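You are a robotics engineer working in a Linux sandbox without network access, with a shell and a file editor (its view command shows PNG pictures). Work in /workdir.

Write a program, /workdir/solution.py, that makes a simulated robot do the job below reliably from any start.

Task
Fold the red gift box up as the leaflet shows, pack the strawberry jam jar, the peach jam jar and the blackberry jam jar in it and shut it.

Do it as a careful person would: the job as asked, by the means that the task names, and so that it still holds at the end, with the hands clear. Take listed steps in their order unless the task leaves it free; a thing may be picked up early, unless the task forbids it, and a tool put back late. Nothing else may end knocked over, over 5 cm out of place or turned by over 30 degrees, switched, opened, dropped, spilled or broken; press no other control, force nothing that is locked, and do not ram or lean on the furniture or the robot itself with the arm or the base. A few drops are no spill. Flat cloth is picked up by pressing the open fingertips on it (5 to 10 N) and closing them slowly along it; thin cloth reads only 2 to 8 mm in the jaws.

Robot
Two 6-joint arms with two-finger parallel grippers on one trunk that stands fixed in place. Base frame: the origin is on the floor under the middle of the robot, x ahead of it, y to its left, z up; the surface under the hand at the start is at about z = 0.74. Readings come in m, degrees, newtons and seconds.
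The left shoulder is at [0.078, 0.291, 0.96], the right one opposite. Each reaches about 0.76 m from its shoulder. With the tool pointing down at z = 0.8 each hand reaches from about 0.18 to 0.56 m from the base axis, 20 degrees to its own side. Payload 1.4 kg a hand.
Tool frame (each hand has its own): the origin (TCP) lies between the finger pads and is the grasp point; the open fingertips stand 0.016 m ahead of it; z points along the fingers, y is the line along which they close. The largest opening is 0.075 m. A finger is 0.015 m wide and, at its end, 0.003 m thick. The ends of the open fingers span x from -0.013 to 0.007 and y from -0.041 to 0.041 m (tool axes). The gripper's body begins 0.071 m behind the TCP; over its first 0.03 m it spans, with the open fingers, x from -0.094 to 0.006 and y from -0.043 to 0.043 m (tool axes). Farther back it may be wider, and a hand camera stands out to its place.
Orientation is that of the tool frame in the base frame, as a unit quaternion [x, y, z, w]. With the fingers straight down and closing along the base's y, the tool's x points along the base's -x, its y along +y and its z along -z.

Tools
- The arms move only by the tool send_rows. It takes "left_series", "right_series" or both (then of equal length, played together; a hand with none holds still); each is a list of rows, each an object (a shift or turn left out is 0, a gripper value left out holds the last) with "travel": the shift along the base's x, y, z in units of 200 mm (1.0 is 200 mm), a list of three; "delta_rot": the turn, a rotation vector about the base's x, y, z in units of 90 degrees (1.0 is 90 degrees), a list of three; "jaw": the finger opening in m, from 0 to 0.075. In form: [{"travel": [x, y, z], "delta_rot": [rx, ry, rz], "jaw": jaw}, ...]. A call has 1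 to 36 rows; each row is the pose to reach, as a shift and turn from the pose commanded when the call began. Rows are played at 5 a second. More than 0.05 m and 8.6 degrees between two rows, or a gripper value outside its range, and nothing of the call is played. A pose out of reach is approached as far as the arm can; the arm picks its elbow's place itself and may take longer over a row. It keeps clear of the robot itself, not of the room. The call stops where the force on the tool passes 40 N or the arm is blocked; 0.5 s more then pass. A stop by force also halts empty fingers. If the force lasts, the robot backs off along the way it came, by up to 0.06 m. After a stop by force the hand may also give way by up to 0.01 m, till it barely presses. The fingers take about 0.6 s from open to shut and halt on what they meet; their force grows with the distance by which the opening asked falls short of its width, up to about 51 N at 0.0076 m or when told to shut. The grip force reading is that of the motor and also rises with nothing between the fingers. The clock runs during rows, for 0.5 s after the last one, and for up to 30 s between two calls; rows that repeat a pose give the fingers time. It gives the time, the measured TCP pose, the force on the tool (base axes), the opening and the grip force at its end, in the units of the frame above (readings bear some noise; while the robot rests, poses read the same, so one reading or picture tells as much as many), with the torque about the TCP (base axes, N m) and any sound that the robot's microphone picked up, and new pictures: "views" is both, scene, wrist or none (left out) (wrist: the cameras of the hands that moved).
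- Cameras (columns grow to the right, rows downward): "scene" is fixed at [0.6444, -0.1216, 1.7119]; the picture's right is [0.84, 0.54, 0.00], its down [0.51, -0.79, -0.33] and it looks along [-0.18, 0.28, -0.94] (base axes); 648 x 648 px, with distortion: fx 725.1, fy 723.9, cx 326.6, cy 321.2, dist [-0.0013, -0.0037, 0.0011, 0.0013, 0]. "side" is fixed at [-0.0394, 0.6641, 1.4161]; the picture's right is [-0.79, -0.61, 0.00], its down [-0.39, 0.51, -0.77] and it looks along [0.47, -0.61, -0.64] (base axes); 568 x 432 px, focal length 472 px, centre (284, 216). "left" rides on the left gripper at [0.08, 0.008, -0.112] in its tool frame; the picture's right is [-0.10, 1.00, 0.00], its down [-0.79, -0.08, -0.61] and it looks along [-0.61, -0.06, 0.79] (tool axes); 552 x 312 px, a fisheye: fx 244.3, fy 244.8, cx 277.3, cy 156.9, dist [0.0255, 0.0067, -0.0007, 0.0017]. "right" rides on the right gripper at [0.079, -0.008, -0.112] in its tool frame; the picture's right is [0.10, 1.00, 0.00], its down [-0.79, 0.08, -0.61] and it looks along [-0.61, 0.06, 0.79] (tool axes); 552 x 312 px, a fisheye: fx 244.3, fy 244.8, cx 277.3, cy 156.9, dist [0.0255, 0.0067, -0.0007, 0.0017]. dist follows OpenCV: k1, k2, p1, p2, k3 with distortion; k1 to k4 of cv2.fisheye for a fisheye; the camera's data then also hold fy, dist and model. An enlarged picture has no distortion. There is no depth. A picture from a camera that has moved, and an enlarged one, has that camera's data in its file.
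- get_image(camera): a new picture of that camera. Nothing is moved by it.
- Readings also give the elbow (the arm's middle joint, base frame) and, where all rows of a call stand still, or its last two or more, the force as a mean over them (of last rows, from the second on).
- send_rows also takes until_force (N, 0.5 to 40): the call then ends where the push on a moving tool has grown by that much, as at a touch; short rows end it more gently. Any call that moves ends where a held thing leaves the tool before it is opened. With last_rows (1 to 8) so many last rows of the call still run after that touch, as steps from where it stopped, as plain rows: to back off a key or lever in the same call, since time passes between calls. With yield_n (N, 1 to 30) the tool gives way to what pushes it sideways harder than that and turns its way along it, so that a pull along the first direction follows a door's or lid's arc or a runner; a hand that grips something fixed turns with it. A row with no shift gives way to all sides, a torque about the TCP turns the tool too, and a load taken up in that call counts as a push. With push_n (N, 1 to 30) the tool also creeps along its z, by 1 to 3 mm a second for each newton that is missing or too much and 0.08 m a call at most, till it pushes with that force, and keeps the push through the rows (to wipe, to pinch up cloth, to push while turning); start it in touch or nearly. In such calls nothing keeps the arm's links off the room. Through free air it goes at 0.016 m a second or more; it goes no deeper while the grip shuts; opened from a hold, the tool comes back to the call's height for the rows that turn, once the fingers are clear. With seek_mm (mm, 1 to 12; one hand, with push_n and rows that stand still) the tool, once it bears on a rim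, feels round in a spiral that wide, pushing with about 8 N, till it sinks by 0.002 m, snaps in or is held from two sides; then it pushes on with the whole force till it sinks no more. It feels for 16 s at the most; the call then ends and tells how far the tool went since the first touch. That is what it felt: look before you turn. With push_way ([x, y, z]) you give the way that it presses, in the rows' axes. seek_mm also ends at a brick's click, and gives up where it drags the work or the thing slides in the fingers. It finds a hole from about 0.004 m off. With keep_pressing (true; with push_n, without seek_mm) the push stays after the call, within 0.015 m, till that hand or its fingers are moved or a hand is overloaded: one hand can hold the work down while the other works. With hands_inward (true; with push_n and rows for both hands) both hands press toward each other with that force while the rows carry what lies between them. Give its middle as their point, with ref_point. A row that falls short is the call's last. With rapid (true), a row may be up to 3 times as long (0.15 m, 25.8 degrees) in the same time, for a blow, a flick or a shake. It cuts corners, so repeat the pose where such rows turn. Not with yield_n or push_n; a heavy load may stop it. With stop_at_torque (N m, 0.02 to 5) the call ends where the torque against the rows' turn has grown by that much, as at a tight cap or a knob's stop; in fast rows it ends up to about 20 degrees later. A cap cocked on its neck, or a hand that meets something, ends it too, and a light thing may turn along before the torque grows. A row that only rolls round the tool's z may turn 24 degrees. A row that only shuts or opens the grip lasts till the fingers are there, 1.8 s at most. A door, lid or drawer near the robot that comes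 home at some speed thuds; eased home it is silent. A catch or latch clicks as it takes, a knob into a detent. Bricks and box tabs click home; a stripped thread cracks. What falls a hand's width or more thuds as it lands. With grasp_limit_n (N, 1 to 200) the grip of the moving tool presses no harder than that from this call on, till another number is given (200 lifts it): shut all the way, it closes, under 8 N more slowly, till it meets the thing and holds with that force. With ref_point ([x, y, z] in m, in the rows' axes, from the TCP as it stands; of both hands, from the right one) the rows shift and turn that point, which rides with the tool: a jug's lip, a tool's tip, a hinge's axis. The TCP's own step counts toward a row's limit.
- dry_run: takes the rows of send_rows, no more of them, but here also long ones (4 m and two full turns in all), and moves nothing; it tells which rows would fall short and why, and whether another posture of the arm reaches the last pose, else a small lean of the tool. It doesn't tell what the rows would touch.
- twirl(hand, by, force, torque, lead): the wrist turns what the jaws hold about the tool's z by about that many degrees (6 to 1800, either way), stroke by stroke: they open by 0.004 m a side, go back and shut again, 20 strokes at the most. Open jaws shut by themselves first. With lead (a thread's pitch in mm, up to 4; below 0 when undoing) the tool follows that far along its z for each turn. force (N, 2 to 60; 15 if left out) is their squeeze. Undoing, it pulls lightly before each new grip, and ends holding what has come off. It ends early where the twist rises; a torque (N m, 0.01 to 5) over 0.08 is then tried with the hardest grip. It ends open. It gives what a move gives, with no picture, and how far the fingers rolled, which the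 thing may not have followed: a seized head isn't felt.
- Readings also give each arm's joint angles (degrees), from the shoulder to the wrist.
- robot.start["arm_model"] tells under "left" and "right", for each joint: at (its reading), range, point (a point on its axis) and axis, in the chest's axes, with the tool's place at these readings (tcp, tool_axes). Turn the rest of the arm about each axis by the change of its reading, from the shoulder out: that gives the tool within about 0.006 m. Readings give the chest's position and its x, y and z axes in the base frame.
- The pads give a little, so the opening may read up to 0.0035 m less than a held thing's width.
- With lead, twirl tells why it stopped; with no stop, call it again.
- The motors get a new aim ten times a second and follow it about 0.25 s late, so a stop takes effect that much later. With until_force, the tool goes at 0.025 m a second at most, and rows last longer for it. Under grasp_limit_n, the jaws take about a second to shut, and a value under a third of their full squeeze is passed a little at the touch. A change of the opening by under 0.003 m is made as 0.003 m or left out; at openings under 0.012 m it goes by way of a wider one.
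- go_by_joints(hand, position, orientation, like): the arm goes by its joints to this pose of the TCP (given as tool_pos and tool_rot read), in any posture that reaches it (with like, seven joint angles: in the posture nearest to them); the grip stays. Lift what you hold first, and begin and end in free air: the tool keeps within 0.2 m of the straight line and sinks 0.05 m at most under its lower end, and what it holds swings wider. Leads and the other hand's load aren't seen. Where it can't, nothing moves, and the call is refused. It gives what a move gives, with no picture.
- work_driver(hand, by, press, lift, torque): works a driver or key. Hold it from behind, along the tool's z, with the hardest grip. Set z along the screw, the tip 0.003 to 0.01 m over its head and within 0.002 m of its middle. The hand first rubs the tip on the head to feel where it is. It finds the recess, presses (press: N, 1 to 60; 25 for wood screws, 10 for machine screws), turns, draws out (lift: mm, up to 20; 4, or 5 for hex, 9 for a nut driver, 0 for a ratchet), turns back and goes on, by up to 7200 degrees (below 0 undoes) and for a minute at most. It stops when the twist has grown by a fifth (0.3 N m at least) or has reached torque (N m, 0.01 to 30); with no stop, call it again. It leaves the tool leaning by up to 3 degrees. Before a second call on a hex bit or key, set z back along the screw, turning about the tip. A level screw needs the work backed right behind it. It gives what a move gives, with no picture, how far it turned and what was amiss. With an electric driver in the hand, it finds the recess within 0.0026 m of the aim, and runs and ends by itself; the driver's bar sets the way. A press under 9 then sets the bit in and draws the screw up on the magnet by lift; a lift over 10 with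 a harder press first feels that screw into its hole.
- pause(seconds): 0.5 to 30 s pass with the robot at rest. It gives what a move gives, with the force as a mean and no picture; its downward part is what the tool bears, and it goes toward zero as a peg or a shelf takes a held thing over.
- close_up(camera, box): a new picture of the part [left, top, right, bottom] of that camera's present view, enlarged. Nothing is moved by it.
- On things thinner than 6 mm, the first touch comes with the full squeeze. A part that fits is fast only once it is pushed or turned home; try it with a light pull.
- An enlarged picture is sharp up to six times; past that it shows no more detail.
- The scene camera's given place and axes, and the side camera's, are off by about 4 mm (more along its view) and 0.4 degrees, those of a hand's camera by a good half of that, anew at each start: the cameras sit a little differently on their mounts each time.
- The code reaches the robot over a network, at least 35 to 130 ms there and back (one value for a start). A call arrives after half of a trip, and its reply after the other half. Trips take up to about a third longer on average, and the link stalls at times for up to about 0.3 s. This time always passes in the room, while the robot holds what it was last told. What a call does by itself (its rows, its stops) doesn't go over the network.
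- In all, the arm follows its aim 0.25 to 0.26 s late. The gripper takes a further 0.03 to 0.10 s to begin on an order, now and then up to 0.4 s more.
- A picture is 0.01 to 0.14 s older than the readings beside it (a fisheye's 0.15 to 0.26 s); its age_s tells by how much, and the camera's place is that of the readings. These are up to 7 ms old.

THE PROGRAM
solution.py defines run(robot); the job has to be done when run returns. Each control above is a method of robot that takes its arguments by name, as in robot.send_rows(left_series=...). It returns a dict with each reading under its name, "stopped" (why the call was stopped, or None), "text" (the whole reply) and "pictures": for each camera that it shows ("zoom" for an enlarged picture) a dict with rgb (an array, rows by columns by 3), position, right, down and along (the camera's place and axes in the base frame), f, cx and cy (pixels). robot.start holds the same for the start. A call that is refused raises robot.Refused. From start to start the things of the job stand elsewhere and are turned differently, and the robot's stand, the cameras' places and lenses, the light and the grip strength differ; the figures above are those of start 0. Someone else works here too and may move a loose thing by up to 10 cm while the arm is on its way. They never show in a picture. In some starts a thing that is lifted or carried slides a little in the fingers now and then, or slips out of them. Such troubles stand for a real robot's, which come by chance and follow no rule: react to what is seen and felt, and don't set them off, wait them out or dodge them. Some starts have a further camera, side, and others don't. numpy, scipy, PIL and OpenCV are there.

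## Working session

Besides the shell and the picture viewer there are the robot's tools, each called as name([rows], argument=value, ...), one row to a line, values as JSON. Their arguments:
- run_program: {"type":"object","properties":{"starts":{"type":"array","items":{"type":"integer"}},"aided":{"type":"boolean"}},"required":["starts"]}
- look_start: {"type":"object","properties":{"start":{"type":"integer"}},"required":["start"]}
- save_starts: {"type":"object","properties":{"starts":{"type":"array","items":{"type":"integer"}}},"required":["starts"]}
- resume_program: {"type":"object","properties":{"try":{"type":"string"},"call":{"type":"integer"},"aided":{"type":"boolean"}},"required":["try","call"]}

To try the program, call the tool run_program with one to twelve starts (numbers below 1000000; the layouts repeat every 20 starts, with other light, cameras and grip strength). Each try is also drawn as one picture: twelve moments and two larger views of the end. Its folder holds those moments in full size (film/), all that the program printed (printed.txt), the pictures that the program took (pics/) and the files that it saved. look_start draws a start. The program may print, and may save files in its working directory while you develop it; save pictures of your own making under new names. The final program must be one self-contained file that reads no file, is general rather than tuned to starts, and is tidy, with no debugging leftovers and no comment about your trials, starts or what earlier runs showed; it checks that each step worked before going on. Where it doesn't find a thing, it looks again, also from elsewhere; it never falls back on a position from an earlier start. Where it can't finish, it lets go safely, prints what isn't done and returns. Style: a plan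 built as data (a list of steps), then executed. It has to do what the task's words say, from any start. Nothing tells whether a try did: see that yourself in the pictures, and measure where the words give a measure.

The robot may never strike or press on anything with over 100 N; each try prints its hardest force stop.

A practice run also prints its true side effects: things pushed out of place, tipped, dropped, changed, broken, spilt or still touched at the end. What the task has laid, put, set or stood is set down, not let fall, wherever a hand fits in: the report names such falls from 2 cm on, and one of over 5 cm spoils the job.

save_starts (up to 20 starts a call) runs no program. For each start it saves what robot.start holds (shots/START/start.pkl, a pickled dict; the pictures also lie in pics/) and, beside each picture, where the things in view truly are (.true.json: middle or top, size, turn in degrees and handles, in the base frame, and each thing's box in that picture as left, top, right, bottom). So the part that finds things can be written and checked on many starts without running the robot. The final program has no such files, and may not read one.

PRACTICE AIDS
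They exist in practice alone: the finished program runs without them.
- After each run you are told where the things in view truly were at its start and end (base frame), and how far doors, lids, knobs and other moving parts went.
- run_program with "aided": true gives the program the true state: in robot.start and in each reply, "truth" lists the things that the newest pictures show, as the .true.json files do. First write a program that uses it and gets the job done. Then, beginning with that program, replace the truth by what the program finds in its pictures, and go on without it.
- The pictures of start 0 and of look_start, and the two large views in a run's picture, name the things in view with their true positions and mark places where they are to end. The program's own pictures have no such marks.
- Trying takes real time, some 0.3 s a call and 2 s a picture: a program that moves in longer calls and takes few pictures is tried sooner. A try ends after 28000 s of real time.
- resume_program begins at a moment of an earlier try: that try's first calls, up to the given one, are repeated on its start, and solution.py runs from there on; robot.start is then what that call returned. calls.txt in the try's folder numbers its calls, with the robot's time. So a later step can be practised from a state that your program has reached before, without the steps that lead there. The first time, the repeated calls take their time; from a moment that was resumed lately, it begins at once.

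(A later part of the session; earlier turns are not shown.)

```bash
cd /workdir; cat src/y_plan.py
```

```text
# ---------------------------------------------------------------- the plan

def uses(hand, *aims):
    return [(hand, aim) for aim in aims]


def crease_uses(panel):
    return uses('left', *(on_crease(panel, roll, height, SPANS[panel].before, 4.6, press) for roll, height, press in (
        (-3, 60, 0), (-3, 4, 0), (5, 4, 15), (25, 4, 15), (55, 6, 15))))


def pinch_uses(pinch, shapes):
    return uses('left', pinch.over({pinch.panel: 20}), pinch.astride({pinch.panel: 20}), *map(pinch.aim, shapes))


def end_uses(e):
    """The poses of the hand that folds the ears and creases the flap at one end, and of the one that holds."""
    ears = [on_ear(e, wall, angle) for wall in ('front', 'back') for angle in (0, 50, 90, 130, 175)]
    return uses(HAND_AT[-e], CLAMPS[-e].aim({'front': 90}), CLAMPS[-e].over({'front': 80})) + uses(
        HAND_AT[e], *ears, on_ear(e, 'back', 0, 60), scoop(e, 0, 20, 32, 16, 5), backed(scoop(e, 0, 20, 32, 16, 5), 50),
        scoop(e, 70, 55, 32, 22), deep_pinch(e, 42, 50, 60), deep_pinch(e, 0, 105, 0))


def roll_uses(e):
    start = before_roll(e, 22)
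    return uses(HAND_AT[e], raised(backed(start, 45), 35), start, rising(e, 88), on_side(e, rock=7), on_side(e, 14))


WALLS_UP = {'front': 85, 'back': 80, 'tuck': 20}
BUILT = {**lid_shape(0, 15), 'front': 90, **{name + end: 90 for name in ('front ear', 'back ear', 'outer', 'top', 'inner') for end in 'LR'}}

FOR_FRONT = Station(np.array([375, 220, -5]), FLAT, crease_uses('front') + pinch_uses(
    FRONT_PINCH, [{'front': angle} for angle in (90, 120, 146)]))
FOR_BACK = Station(np.array([385, 160, -24]), {'front': 83}, crease_uses('tuck') + uses(
    'right', on_base(6), on_base(75)) + pinch_uses(TUCK_PINCH, map(back_shape, (30, 65, 100, 125, 150))))
FOR_FLAPS = Station(np.array([375, 225, -90]), WALLS_UP, crease_uses('innerL') + crease_uses('innerR') + uses(
    'left', TUCK_PINCH.aim(WALLS_UP)) + end_uses(1))
FOR_SIDES = Station(np.array([388, 202, -89]), {**WALLS_UP, 'outerR': 22, 'topR': 46, 'innerR': 17},
                    end_uses(-1) + roll_uses(-1) + roll_uses(1) + uses(
    'right', backed(on_lid_edge(1, 56, 2, 44), 80), on_lid_edge(1, 56, 2, 44), on_lid_edge(1, 74, 2),
    on_lid_edge(1, 90, 2)))
FOR_JARS = Station(np.array([385, 100, -90]), BUILT, uses('right', on_side(1), *(
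    aim for x in SLOTS.values() for aim in into_box(x, 0, 20 if x > 20 else 30)[::4])))
FOR_LID = Station(np.array([420, 130, -80]), BUILT, [
    (HAND_AT[e], aim) for e in END for aim in (
        backed(before_wing(e, BUILT), 45), on_wing(e, BUILT, 90, 46), on_wing(e, BUILT, 172, 8),
        EDGES[e].over(BUILT), EDGES[e].aim(BUILT))] + uses(
    'right', EDGES[1].aim(lid_shape(10, 98)), backed(EDGES[1].aim(lid_shape(10, 98)), 45)) + uses(
    'left', raised(wedged(10, 98, -12), 40), wedged(60, 125, 30), on_lid(89, -18, 56)))

# A step is done with the box at its station.  It is finished when its check says so (without one: when it has
# run to its end) and its folds are at least so far.
Step = namedtuple('Step', 'what action arguments folds check station', defaults=((), {}, None, None))
SIDES = {-1: 'left', 1: 'right'}


def at_station(station, *steps):
    return [step._replace(station=station) for step in steps]


def lifting(what, panel):
    return Step(f'lift the {what} off the table', lift_flap, (panel,), check=is_lifted)


def end_steps(e):
    return [*(Step(f'fold the {SIDES[e]} {wall} ear in', fold_ear, (e, wall), {f'{wall} ear{END[e]}': 76})
              for wall in ('back', 'front')),
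            Step(f'crease the {SIDES[e]} side flap', crease_top, (e,), {'outer' + END[e]: 8})]


def jar_steps(name):
    return [Step(f'take the {name} jam jar', take_jar, (name,), check=is_taken),
            Step(f'stand the {name} jam jar in the box', set_jar, (name,), check=is_packed)]


# The plan, in stages.  Within a stage, a step that has come undone is done again.
PLAN = [
    [Step('find the blank and the jars', survey),
     *(Step(f'calibrate the {hand} arm', calibrate, (hand,)) for hand in HANDS[::-1])],
    at_station(FOR_FRONT, lifting('front wall', 'front'), Step('fold the front wall up', raise_front, (), {'front': 55})),
    at_station(FOR_BACK, lifting('tuck flap', 'tuck'), Step('fold the back wall up', raise_back, (), {'back': 50})),
    at_station(FOR_FLAPS, *(lifting(f'{SIDES[e]} side flap', 'inner' + END[e]) for e in (1, -1)), *end_steps(1)),
    at_station(FOR_SIDES, *end_steps(-1)),
    at_station(FOR_SIDES, *(Step(f'roll the {SIDES[e]} side wall in and lock it', build_side, (e,), check=is_locked)
                            for e in END)) + at_station(FOR_JARS, Step('see that the side walls hold', check_sides)),
    at_station(FOR_JARS, *(step for name in SLOTS for step in jar_steps(name))),
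    at_station(FOR_LID, *(Step(f'fold the {SIDES[e]} lid wing', fold_wing, (e,), {'wing' + END[e]: 84}) for e in (1, -1))),
    [Step('tuck the lid in', shut_lid, check=is_tucked, station=FOR_LID), Step('press the lid home', press_lid, check=is_shut)],
    [Step('take the hands away and check the box', finish)],
]
TRIES = 5


def is_finished(job, step):
    ran = step.check(job, *step.arguments) if step.check else step.what in job.done
    return ran and all(job.angles.get(name, 0) >= least for name, least in step.folds.items())


def perform(job, step):
    job.done.discard(step.what)
    try:
        step.action(job, *step.arguments)
        if step.folds and job.working not in job.holds:
            job.look()
        job.done.add(step.what)
    except (Trouble, job.robot.Refused) as trouble:
        print(f'Could not {step.what}: {trouble}.')
        job.recover()
        if isinstance(trouble, Cramped) and step.station:
            job.shunned.append(place_of(job.B))
            job.home = None


def work_through(job, stage):
    """Do the first unfinished step of a stage until none is left; gives the steps that could not be done."""
    tries, job.shunned = Counter(), []
    while left := [k for k, step in enumerate(stage) if not is_finished(job, step)]:
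        step = stage[left[0]]
        if not is_brought(job, step.station):
            step = Step('move the box to where the hands can work on it', bring, (step.station,))
        tries[left[0], step.what] += 1
        if tries[left[0], step.what] > TRIES:
            break
        job.so_far_so_good = lambda: (all(is_finished(job, earlier) for earlier in stage[:left[0]])
                                      and is_brought(job, step.station))
        perform(job, step)
    return [stage[k] for k in left]


def give_up(job, steps):
    with suppress(Trouble):
        put_back(job)
    job.recover()
    for hand in HANDS:
        with suppress(Trouble):
            job.park(hand)
    print('Not done:', '; '.join(dict.fromkeys(step.what for step in steps)) + '.')


def run(robot):
    job = Job(robot)
    for number, stage in enumerate(PLAN):
        if left := work_through(job, stage):
            return give_up(job, left + [step for later in PLAN[number + 1:] for step in later])
    print('The box is folded, packed and shut.')
```

```bash
cd /workdir; cat src/g_job.py; cat src/i_walls.py
```

```text
# ---------------------------------------------------------------- the job

# A hold is left by its way_out, or else by backing off; leaves gives the folds after that.
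Hold = namedtuple('Hold', 'what way_out leaves', defaults=(None, {}))
Station = namedtuple('Station', 'place angles uses')    # where the box is wanted, its shape, the hands' poses there


def expect(fact, otherwise):
    if not fact:
        raise Trouble(otherwise)


def parking(hand):
    s = 1 if hand == 'left' else -1
    return Aim(pose(lean(X, 0, (-0.6, -0.8 * s)), (230, 540 * s, 980)))


def lookout(hand):
    s = 1 if hand == 'left' else -1
    return Aim(pose(lean(X, 0, (-0.8, 0.6 * s)), (330, 300 * s, 1010)))


class Job:
    """What the robot knows, and the moves that the steps share.  Aims are given in the box frame."""

    def __init__(self, robot):
        self.robot, self.rig, self.room = robot, Rig(robot), Room()
        self.arms = self.rig.arms
        self.scene, self.scene_fix = robot.start['pictures']['scene'], np.eye(4)
        self.gains = {camera: colour_gains(robot.start['pictures'][camera]) for camera in ('scene', *HANDS)}
        self.B, self.angles = None, dict(FLAT)
        self.seen = {}              # the folds as they last showed in a picture
        self.locked = set()         # the folds that cannot move any more
        self.home = None            # the place of the station last gone to, and where the box was put for it
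        self.shunned = []           # places at which an arm turned out to have too little room
        self.holds = {}             # how each hand is holding the box
        self.jar = None             # the jar in the right hand, and the aim at which it was taken
        self.packed = {}            # the middles of the lids of the jars in the box, in the box frame
        self.working = None         # the hand that last went to work
        self.done = set()           # the steps that have run to their end
        self.so_far_so_good = None  # tells whether what the present step builds on still holds

    # ---- looking

    def arms_in(self, view, hands=HANDS):
        """The pixels that the arms may cover."""
        mask = np.zeros(view.evidence.shape, 'u1')
        for arm in map(self.arms.get, hands):
            for points, radius in zip(arm.body(arm.q, arm.gap), (25, 65)):
                for pixel, sight in zip(view.project(points), points - view.T[:3, 3]):
                    if sight @ view.T[:3, 2] > 0:
                        centre = tuple(int(c) for c in np.clip(pixel, -999, 1999))
                        cv2.circle(mask, centre, int(radius * view.picture['f'] / norm(sight)), 1, -1)
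        return mask > 0

    def view(self, camera, box=None):
        """A new picture, or an enlarged part of one."""
        if box:
            return self.view_of(camera, self.robot.close_up(camera=camera, box=box)['pictures']['zoom'])
        return self.view_of(camera, self.robot.get_image(camera=camera)['pictures'][camera])

    def view_of(self, camera, picture):
        """The picture with its colours balanced; what may be an arm is not taken for the table."""
        arm = self.arms.get(camera)
        picture = {**picture, 'rgb': np.clip(picture['rgb'] * self.gains[camera], 0, 255).round().astype('u1')}
        view = View(picture, arm.camera(arm.q, arm.row.way, arm.row.push) if arm else self.scene_fix @ camera_pose(picture))
        if arm:
            points = hand_points(round(arm.gap))
            y, z = points[:, 1:].T
            for part in (points[(z > -60) & (y < 0)], points[(z > -60) & (y > 0)], points[abs(z + 75) < 15], arm.cargo):
                view.hide(apply(arm.now, part))
        view.doubt(self.arms_in(view, set(HANDS) - {camera}))
        return view

    def close_up(self, points):
        """An enlarged scene picture of these points."""
        whole = View(self.scene, self.scene_fix @ camera_pose(self.scene))
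        pixels = whole.project(points)
        half = min(np.ptp(pixels, axis=0).max() / 2 + 14, whole.size.min() / 2 - 1)
        middle = np.clip((pixels.min(0) + pixels.max(0)) / 2, half, whole.size - 1 - half)
        return self.view('scene', [int(edge) for edge in (*(middle - half), *(middle + half))])

    def views_all_round(self):
        """Pictures of the table: from above, then from each free hand, and from above with that hand out of the way."""
        yield self.view('scene')
        for hand in HANDS:
            if hand not in self.holds:
                self.travel(hand, lookout(hand))
                yield self.view(hand)
                self.travel(hand, parking(hand))
                yield self.view('scene')

    def fit_at(self, place, *more_views):
        views = [self.close_up(surface(self.angles, on_table(*place))), *more_views]
        if self.working and not self.arms[self.working].row.push.any():
            views.append(self.view(self.working))
        clamped = {hold.what for hand, hold in self.holds.items() if self.arms[hand].row.push.any()} & {'front'}
        doubts = {name: 2 if name in self.locked | clamped else 10 for name in self.angles}
        former = {name: self.seen.get(name, 0) for name, angle in self.angles.items()
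                  if abs(angle - self.seen.get(name, 0)) > 12 and doubts[name] > 2}
        fit = Fit(views, place, self.angles, doubts, former)
        if apart(fit.B, on_table(*place))[0] > 12:
            fit = Fit(views, place_of(fit.B), self.angles, doubts, former)
        return fit

    def look(self):
        """See where the box is and how far its panels are folded; search for it if it is not where it was."""
        last = None if self.B is None else place_of(self.B)
        fit, views = last is not None and self.fit_at(last), self.views_all_round()
        while not fit or fit.share < 0.58:
            view = next(views, None)
            expect(view, 'the box is not in sight')
            fit = self.fit_at(search_box(view, self.angles, last), *[view] * view.is_on_hand)
        self.B, self.angles = fit.B, fit.angles
        self.seen.update({name: angle for name, angle in fit.angles.items() if fit.doubts[name] < 7})

    def note_jar(self, name, top):
        """Remember where a jar's lid is: a jar in the box goes where the box goes."""
        inside = apply(inv(self.B), top)
        if self.locked and (abs(inside[:2]) < [82, 45]).all():
            self.packed[name] = inside
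        else:
            self.room.jars[name] = top

    def forget_jar(self, name):
        """Gives where the jar was thought to be, or None."""
        return apply(self.B, self.packed.pop(name)) if name in self.packed else self.room.jars.pop(name, None)

    def look_for_jar(self, name):
        """Search the table for a jar."""
        self.forget_jar(name)
        for view in self.views_all_round():
            top = find_lid(view, name, np.array([420, 0, TABLE + 4 + JAR_HEIGHT]), 550)
            if top is not None:
                closer = find_lid(self.close_up(top + [[70, 70, 0], [-70, -70, 0], [70, -70, 0], [-70, 70, 0]]), name, top, 45)
                if closer is not None or view.is_on_hand:
                    return self.note_jar(name, top if closer is None else closer)
        raise Trouble(f'the {name} jam jar is not in sight')

    # ---- moving

    def tool(self, hand):
        return inv(self.B) @ self.arms[hand].now

    def move(self, hand, aims, **options):
        return self.rig.move(hand, [placed(self.B, aim) for aim in aims], **options)

    def travel(self, hand, aim):
        """Go through free air to an aim in the base frame."""
        arm = self.arms[hand]
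        q = arm.posture(aim.T)
        if q is None:
            raise Cramped(f'out of the {hand} arm\'s reach')
        if OTHER[hand] not in self.holds and Space(self, hand).from_other_arm(q, arm.gap) < 15:
            self.park(OTHER[hand])
        route = Space(self, hand).route(arm.row.q, arm.solve(aim.T, q), arm.gap)
        limit = {} if aim.jaw is None else {'grasp_limit_n': 200 if aim.jaw else 10}
        self.rig.swing({hand: route}, aim.jaw, **limit)

    def approach(self, hand, aim):
        """Go to an aim near the box and look; follow the box if it is no longer where it was."""
        self.let_go(hand)
        self.working = hand
        for _ in range(4):
            wanted = placed(self.B, aim)
            self.travel(hand, wanted)
            self.look()
            expect(self.so_far_so_good(), 'the box is not as it was left')
            if apart(wanted.T, self.B @ aim.T)[0] < 12:
                if apart(wanted.T, self.arms[hand].aim)[0] > 12:
                    self.travel(hand, wanted)
                return
        raise Trouble('the box does not stay put')

    def park(self, hand):
        self.let_go(hand)
        if apart(self.arms[hand].aim, parking(hand).T)[0] > 60:
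            self.travel(hand, parking(hand))
        if self.working == hand:
            self.working = None

    def pinch(self, hand, force, low=1.2, high=4.2):
        """Shut the fingers, and check that they hold something of about this thickness."""
        gap = self.rig.grip(hand, 0, force, rows=5)
        if gap > low and abs(self.arms[hand].squeeze - min(force, 51)) > 12:
            self.rig.grip(hand, gap + 6)
            gap = self.rig.grip(hand, 0, force, rows=5)
        expect(low < gap < high, f'the {hand} fingers shut to {gap:.1f} mm')

    def holding(self, hand):
        return self.holds[hand].what if hand in self.holds else None

    def release(self, hand, by=25):
        """Stop pressing, then open the fingers a little."""
        arm = self.arms[hand]
        if arm.row.push.any():
            with suppress(Trouble):
                self.rig.move(hand, [Aim(arm.now)], rest=0)
        if arm.gap > 1:
            wanted = min(arm.gap + by, OPEN)
            expect(self.rig.grip(hand, wanted) > wanted - 5, f'the {hand} fingers do not open')

    def let_go(self, hand):
        """End a hold and draw back."""
        hold = self.holds.pop(hand, None)
        if not hold:
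            return
        self.angles.update(hold.leaves)
        if hold.way_out:
            self.move(hand, hold.way_out, speed=10, rest=0, grasp_limit_n=200)
        else:
            self.release(hand)
            self.rig.move(hand, [backed(Aim(self.arms[hand].aim), 55)], speed=14, rest=0)

    def recover(self):
        """Let go of the box, with the working hand first, and see what state it is in."""
        for hand in sorted(HANDS, key=lambda hand: hand != self.working):
            arm = self.arms[hand]
            with suppress(Trouble):
                if self.jar and hand == 'right':
                    self.rig.move(hand, [Aim(shift(0, 0, max(0, TABLE + 105 - arm.now[2, 3])) @ arm.now)])
                elif hand in self.holds or Space(self, hand).clearance(arm.q, arm.gap) < 10:
                    self.holds.setdefault(hand, Hold('nothing'))
                    self.let_go(hand)
        with suppress(Trouble):
            self.look()

    # ---- where the box is put

    def ease(self, hand, aims):
        """The least room (mm, or degrees of a joint) that an arm has at these aims, box and other arm aside."""
        arm, least = self.arms[hand], np.inf
        for aim in aims:
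            q, gap = arm.posture(aim.T), aim.jaw or 0
            if q is None:
                return -99
            points, wrist = apply(aim.T, hand_points(round(gap))[::2]), arm.chain.links(q)[1][3:]
            asked = q + arm.give(q, aim.push)
            least = min(least, arm.chain.margin(q), arm.chain.margin(asked) + 4, arm.chain.from_trunk(asked, gap) + 5,
                        self.room.clearance(points).min() - 3, self.room.clearance(wrist).min() - LINK_RADIUS + 5)
        return least

    def room_for_box(self, B, angles):
        """How far the box at B is from other things, and from tipping off the table."""
        return min(self.room.clearance(surface(angles, B)[::5]).min(), B[0, 3] - self.room.edge - 35)

    def room_for_work(self, station, B, enough=-np.inf):
        """The least room that box and arms have for a station's work at B; gives up once it is less than enough."""
        least = min(8, self.room_for_box(B, station.angles) * 2 - 16)
        for hand, aim in station.uses:
            if least > enough:
                least = min(least, self.ease(hand, [placed(B, aim)]))
        return least

    def choose_place(self, station):
        """The place nearest to a station's own at which there is room for its work."""
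        offsets = np.array(list(product(range(-60, 61, 10), range(-60, 76, 15), (-10, -5, 0, 5, 10))))
        costs = norm(offsets * [0.06, 0.04, 0.25], axis=1)
        for place in self.shunned:
            costs += 8 * (norm((station.place + offsets - place) * [1, 1, 2.6], axis=1) < 25)
        best, best_worth = None, -np.inf
        for k in np.argsort(costs):
            place = station.place + offsets[k]
            worth = self.room_for_work(station, on_table(*place), best_worth + costs[k]) - costs[k]
            if worth > best_worth:
                best, best_worth = place, worth
            if 8 - costs[k] < best_worth:
                break
        return best

    def carry(self, hand, goal):
        """Slide the box to a place, by the hold that a hand has on it."""
        arm, start = self.arms[hand], place_of(self.B)
        aim = Aim(self.tool(hand) if arm.row.push.any() else inv(self.B) @ arm.aim)

        def way(lead, turn_lead):
            t = np.linspace(0, 1, 13)[:, None]
            return [on_table(*place) for place in start + (goal - start) * (1 - (1 - t) ** [1, lead, turn_lead])]

        def room(places):
            return min(15, *(min(self.room_for_box(B, self.angles), self.ease(hand, [placed(B, aim)]) + 6)
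                             for B in places[1:-1]))
        places = max((way(*leads) for leads in ((1, 1), (2, 1), (4, 0.8), (1, 2), (0.7, 3))), key=room)
        try:
            self.rig.move(hand, [placed(shift(0, 0, 2.5) @ B, aim) for B in places] + [placed(places[-1], aim)], speed=15)
        finally:
            self.B = on_table(*place_of(arm.now @ inv(aim.T)))


# ---------------------------------------------------------------- the long walls

# For each flap: where along its crease it is taken, and the fingers' opening before and after they meet its edge.
Span = namedtuple('Span', 'along before after')
SPANS = {'front': Span(-25, 68, 54.5), 'tuck': Span(8, 62, 49.5), 'innerL': Span(-5, 72, 57.5), 'innerR': Span(-5, 72, 57.5)}


def on_crease(panel, roll, height, gap, inset, press=0, jaw=None):
    """One fingertip inset inside a flat flap's crease, the other beyond its free edge, rolled about the first."""
    crease, out, _ = face(panel, FLAT)
    sweep, camera = (27, -Y) if 'inner' in panel else (0, -X)
    level = lean(-camera, sweep, camera)
    spot = crease * [1, 1, 0] - inset * out - SPANS[panel].along * camera + height * Z
    return at(spot, rot(np.cross(out, Z), roll) @ level, fingertip(level, -out, gap, 6 * (sweep > 0)),
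              -press * Z, gap if jaw is None else jaw)


def span_flap(job, hand, panel):
    """Press the open fingertips down across a flat flap and shut them on its edge, so that one ends at the crease."""
    _, gap, wanted = SPANS[panel]
    inset = 3.4 if panel == 'tuck' else 4.6
    for goes_left in (3, 2, 1, 0):
        job.approach(hand, on_crease(panel, -3.2, 60, gap, inset))
        job.move(hand, [on_crease(panel, -3.2, 10, gap, inset)])
        job.rig.settle(hand)
        down = on_crease(panel, -3.2, 4, gap, inset)
        middle = at(np.zeros(3), down.T[:3, :3], TIP + 6 * X * ('inner' in panel), -15 * Z)
        job.move(hand, [down, down._replace(push=middle.push)], speed=2)
        job.rig.grip(hand, 0, 7, rows=5)
        held = job.rig.grip(hand, 0, 10, rows=3)
        if abs(held - wanted) < 3.2 or not goes_left:
            return held
        inset += np.clip((wanted - held) / 2.5, -2.5, 2.5) * (held > 35)
        job.release(hand, 8)
        job.move(hand, [raised(down, 25)._replace(jaw=None)], rest=0)


def lift_flap(job, panel):
    """Bend a flat flap up far enough that a finger will fit under it.

    One finger presses beside the crease, the other squeezes the free edge, and the hand rolls.
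    """
    hand, (crease, out, _) = 'left', face(panel, FLAT)
    held = span_flap(job, hand, panel)
    job.angles.setdefault(panel, 0)
    tool = job.tool(hand)
    inset = (crease - apply(tool, fingertip(tool[:3, :3], -out, held))) @ out
    for roll in (0, 5, 11, 18, 28, 40, 55):
        job.move(hand, [on_crease(panel, roll, 4 + 2 * sin(roll), held, inset, 15, 0)], spin=3, rest=0,
                 grasp_limit_n=min(10 + roll / 7, 13))
        if job.arms[hand].gap < max(held - 13, 30):
            break
    job.move(hand, [on_crease(panel, roll, 8, held, inset, 0, 0)], speed=3, rest=0, grasp_limit_n=10)
    job.rig.grip(hand, OPEN)
    job.move(hand, [on_crease(panel, 0.8 * roll, 40, OPEN, -8), on_crease(panel, 0.4 * roll, 85, OPEN, -8)], rest=0)
    job.angles[panel] = job.seen[panel] = 22 if roll > 45 else 6
    job.look()


def is_lifted(job, panel):
    return slope_of(panel, job.angles) > 12


class Pinch(namedtuple('Pinch', 'panel x reach upright')):
    """A grip on a flap, at x along the box and reach from the crease; upright is the tool's axes when it stands."""

    def aim(self, angles, down=0, slope=None, off=0, jaw=0):
        crease, along, normal = face(self.panel, angles)
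        slope = slope_of(self.panel, angles) if slope is None else slope
        return at(crease + self.x * X + self.reach * along + off * normal,
                  rot(PANELS[self.panel].axis, slope - 90) @ self.upright, np.zeros(3), -down * Z, jaw)

    def astride(self, angles):
        slope = slope_of(self.panel, angles)
        return self.aim(angles, slope=max(slope, 40), off=1.3 * (slope < 40), jaw=20 if slope < 40 else 30)

    def over(self, angles):
        return raised(backed(self.astride(angles), 48), 20)

    def take(self, job, hand):
        """Get the fingers round the flap and shut them; one that lies low is first lifted to 40 degrees."""
        job.approach(hand, self.over(job.angles))
        astride, low = self.astride(job.angles), 40 - slope_of(self.panel, job.angles)
        job.holds[hand] = Hold(self.panel)
        job.move(hand, [backed(astride, 45), backed(astride, 35)])
        job.rig.settle(hand)
        job.move(hand, [astride], speed=8, rest=0)
        if low > 0:
            job.angles[self.panel] += low
            job.move(hand, [self.aim(job.angles, off=-2.6, jaw=12), self.aim(job.angles, jaw=12)], speed=5)
        job.pinch(hand, 30)


FRONT_PINCH = Pinch('front', 30, 50.6, lean(X, 25, -X))
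TUCK_PINCH = Pinch('tuck', 8, 43.6, lean(X, 42, -X))
CLAMPS = {e: Pinch('front', 60 * e, 46, lean(-e * X, 32, e * X)) for e in END}


def raise_front(job):
    """Fold the front wall so far past upright that it springs back to upright; keep hold of it."""
    def swing(start, end, force):
        job.move(hand, [FRONT_PINCH.aim({'front': angle}, np.interp(angle, [90, 128, 148], [2, 4, force]))
                        for angle in np.linspace(start, end, 12)], spin=4, rest=3)
        expect(job.arms[hand].gap > 1.2, 'the front wall slipped out of the fingers')
    hand = 'left'
    FRONT_PINCH.take(job, hand)
    for farthest, force in ((156, 23), (157, 24), (158, 25)):
        swing(job.angles['front'], farthest, force)
        swing(140, 91, 4)
        job.release(hand)
        job.angles['front'] = 86
        job.look()
        job.move(hand, [FRONT_PINCH.aim(job.angles, jaw=12)], speed=8)
        job.pinch(hand, 30)
        if job.angles['front'] > 85:
            break
    job.angles['front'] = 78
    job.move(hand, [FRONT_PINCH.aim(job.angles)], spin=4, rest=0)


def on_base(height, press=0):
    return at(np.array([80, 7, height]), lean(Y, 38, -X), force=-press * Z, jaw=0)


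def back_shape(angle):
    """How lid and tuck flap give while the back wall is raised by them."""
    return {'back': angle, 'lid': np.interp(angle, [0, 15, 100, 143], [0, 11, 6, 0]),
            'tuck': np.interp(angle, [0, 15, 50, 100, 143], [40, 30, 25, 5, 8])}


def raise_back(job):
    """Fold the back wall over by the tuck flap while the other hand holds the base down; keep hold of the flap."""
    hand = 'left'
    job.approach('right', on_base(75))
    job.holds['right'] = Hold('base', [on_base(8), backed(on_base(8), 110)])
    job.move('right', [on_base(10)])
    job.move('right', [on_base(5.8), on_base(5.8, 9)], speed=3)
    TUCK_PINCH.take(job, hand)
    rising = [TUCK_PINCH.aim(back_shape(angle)) for angle in np.linspace(job.angles.get('back', 0), 102, 28)]
    job.angles.update(back_shape(104))
    job.move(hand, [*rising, TUCK_PINCH.aim(job.angles, 5)], spin=4)
    expect(job.arms[hand].gap > 1.2, 'the tuck flap slipped out of the fingers')
    job.park('right')
    job.move(hand, [TUCK_PINCH.aim(back_shape(angle), 4) for angle in np.linspace(106, 150, 14)], spin=4)
    job.angles.update(back=78, lid=1, tuck=22)
    job.move(hand, [*(TUCK_PINCH.aim(back_shape(angle)) for angle in np.linspace(143, 105, 6)),
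                    TUCK_PINCH.aim(job.angles)], spin=4, rest=0)


def clamp_front(job, e):
    """Have one hand pinch the front wall near an end, stand it upright and hold the box down by it."""
    hand, clamp = HAND_AT[e], CLAMPS[e]
    if job.holding(hand) != 'front':
        stand_by(job, -e)
        clamp.take(job, hand)
    if not job.arms[hand].row.push.any():
        job.move(hand, [clamp.aim(job.angles, 4), clamp.aim({'front': 90}, 8)], speed=4, grasp_limit_n=200)
    job.angles['front'] = 90


def bring(job, station):
    """Get the box to a station: by pushes while it is flat, later by the hold on it or by its front wall."""
    def ease(hand, pinch):
        return job.ease(hand, [placed(B, aim) for B in (job.B, on_table(*goal))
                               for aim in (pinch.over(job.angles), pinch.aim(job.angles))])
    goal, job.home = job.choose_place(station), None
    holders = [hand for hand in job.holds if job.holding(hand) in ('front', 'tuck', 'side')]
    if job.angles.get('front', 0) < 50:
        push_blank(job, goal)
        job.park('right')
    else:
        grips = [('left', FRONT_PINCH), ('left', CLAMPS[-1])] + [('right', CLAMPS[1])] * (not job.jar)
        hand, pinch = (holders[-1], None) if holders else max(grips, key=lambda grip: ease(*grip))
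        job.park(OTHER[hand])
        if pinch:
            pinch.take(job, hand)
        job.carry(hand, goal)
        job.let_go(hand)
    job.look()
    expect(norm((place_of(job.B) - goal) * [1, 0.7, 2.6]) < 40 or job.room_for_work(station, job.B, -5) > -5,
           'the box did not get to where it is wanted')
    job.home = station.place, job.B


def is_brought(job, station):
    """Whether the box has been brought to a station, and is still about there or has room enough where it is."""
    if not station or not job.home or (job.home[0] != station.place).any():
        return not station
    return all(np.less(apart(job.home[1], job.B), (28, 11))) or job.room_for_work(station, job.B, 0) > 0


def stand_by(job, e):
    """Have a hand wait off its end of the box."""
    job.let_go(HAND_AT[e])
    job.travel(HAND_AT[e], placed(job.B, at(np.array([e * 215, 10, 150]), lean((-e, 0.5), 20, (e * 0.7, -1)))))


# ---------------------------------------------------------------- the ears

def on_ear(e, wall, angle, wall_angle=None):
    """The shut fingertips on the outside of an ear that is folded by angle; before it if the angle is 0."""
    def way(azimuth):
        return np.array([-e * cos(azimuth), sin(azimuth), 0])
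    if wall == 'back':
        f, lead, slope = 1, 38, np.interp(angle, [0, 40, 90, 130, 165], [80, 88, 80, 64, 56])
        azimuth, camera, tilt = (np.interp(angle, [0, 20, 50, 80, 120, 170], values) for values in (
            [15, 28, 40, 45, 48, 48], [275, 283, 295, 295, 270, 245], [57, 57, 55, 55, 55, 53]))
    else:
        f, lead, slope = -1, 22, 88
        azimuth, camera, tilt = np.interp(angle, [90, 160], [5, -22]), *((185, 45) if e > 0 else (355, 30))
    ear = f'{wall} ear{END[e]}'
    T = frames({wall: wall_angle or slope, ear: angle})[ear]
    spot = apply(T, (e * (87.4 + np.interp(angle, [70, 130], [26, 31])), f * 73.6, CARD / 2))
    spot += -T[:3, 2] * np.interp(angle, [110, 170], [5, 2]) if angle else [0, f * lead, 2]
    push = np.interp(angle, [0, 5, 20, 150, 175], [0, 1, 2.3, 2.3, 1])
    return at(spot, lean(way(azimuth), tilt, way(camera)), force=push * T[:3, 2], jaw=0)


def fold_ear(job, e, wall):
    """Sweep an ear round until it lies against its wall, so that it springs back square."""
    hand, f = HAND_AT[e], 1 if wall == 'back' else -1
    clamp_front(job, -e)
    job.approach(hand, placed(shift(35 * e, 12 * f, 35), on_ear(e, wall, 0, job.angles[wall])))
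    job.move(hand, [on_ear(e, wall, 0, job.angles[wall])])
    job.angles[f'{wall} ear{END[e]}'] = 90
    sweep = [on_ear(e, wall, angle) for angle in np.linspace(5, 177 - 5 * f, 12)]
    job.move(hand, sweep, speed=8)
    R = sweep[-1].T[:3, :3]
    job.move(hand, [at(np.array(spot), R) for spot in ((66 * e, 14 * f, 38), (76 * e, 4 * f, 66), (130 * e, 0, 90))],
             rest=0)
    if wall == 'back':
        job.angles['back'] = 60
```

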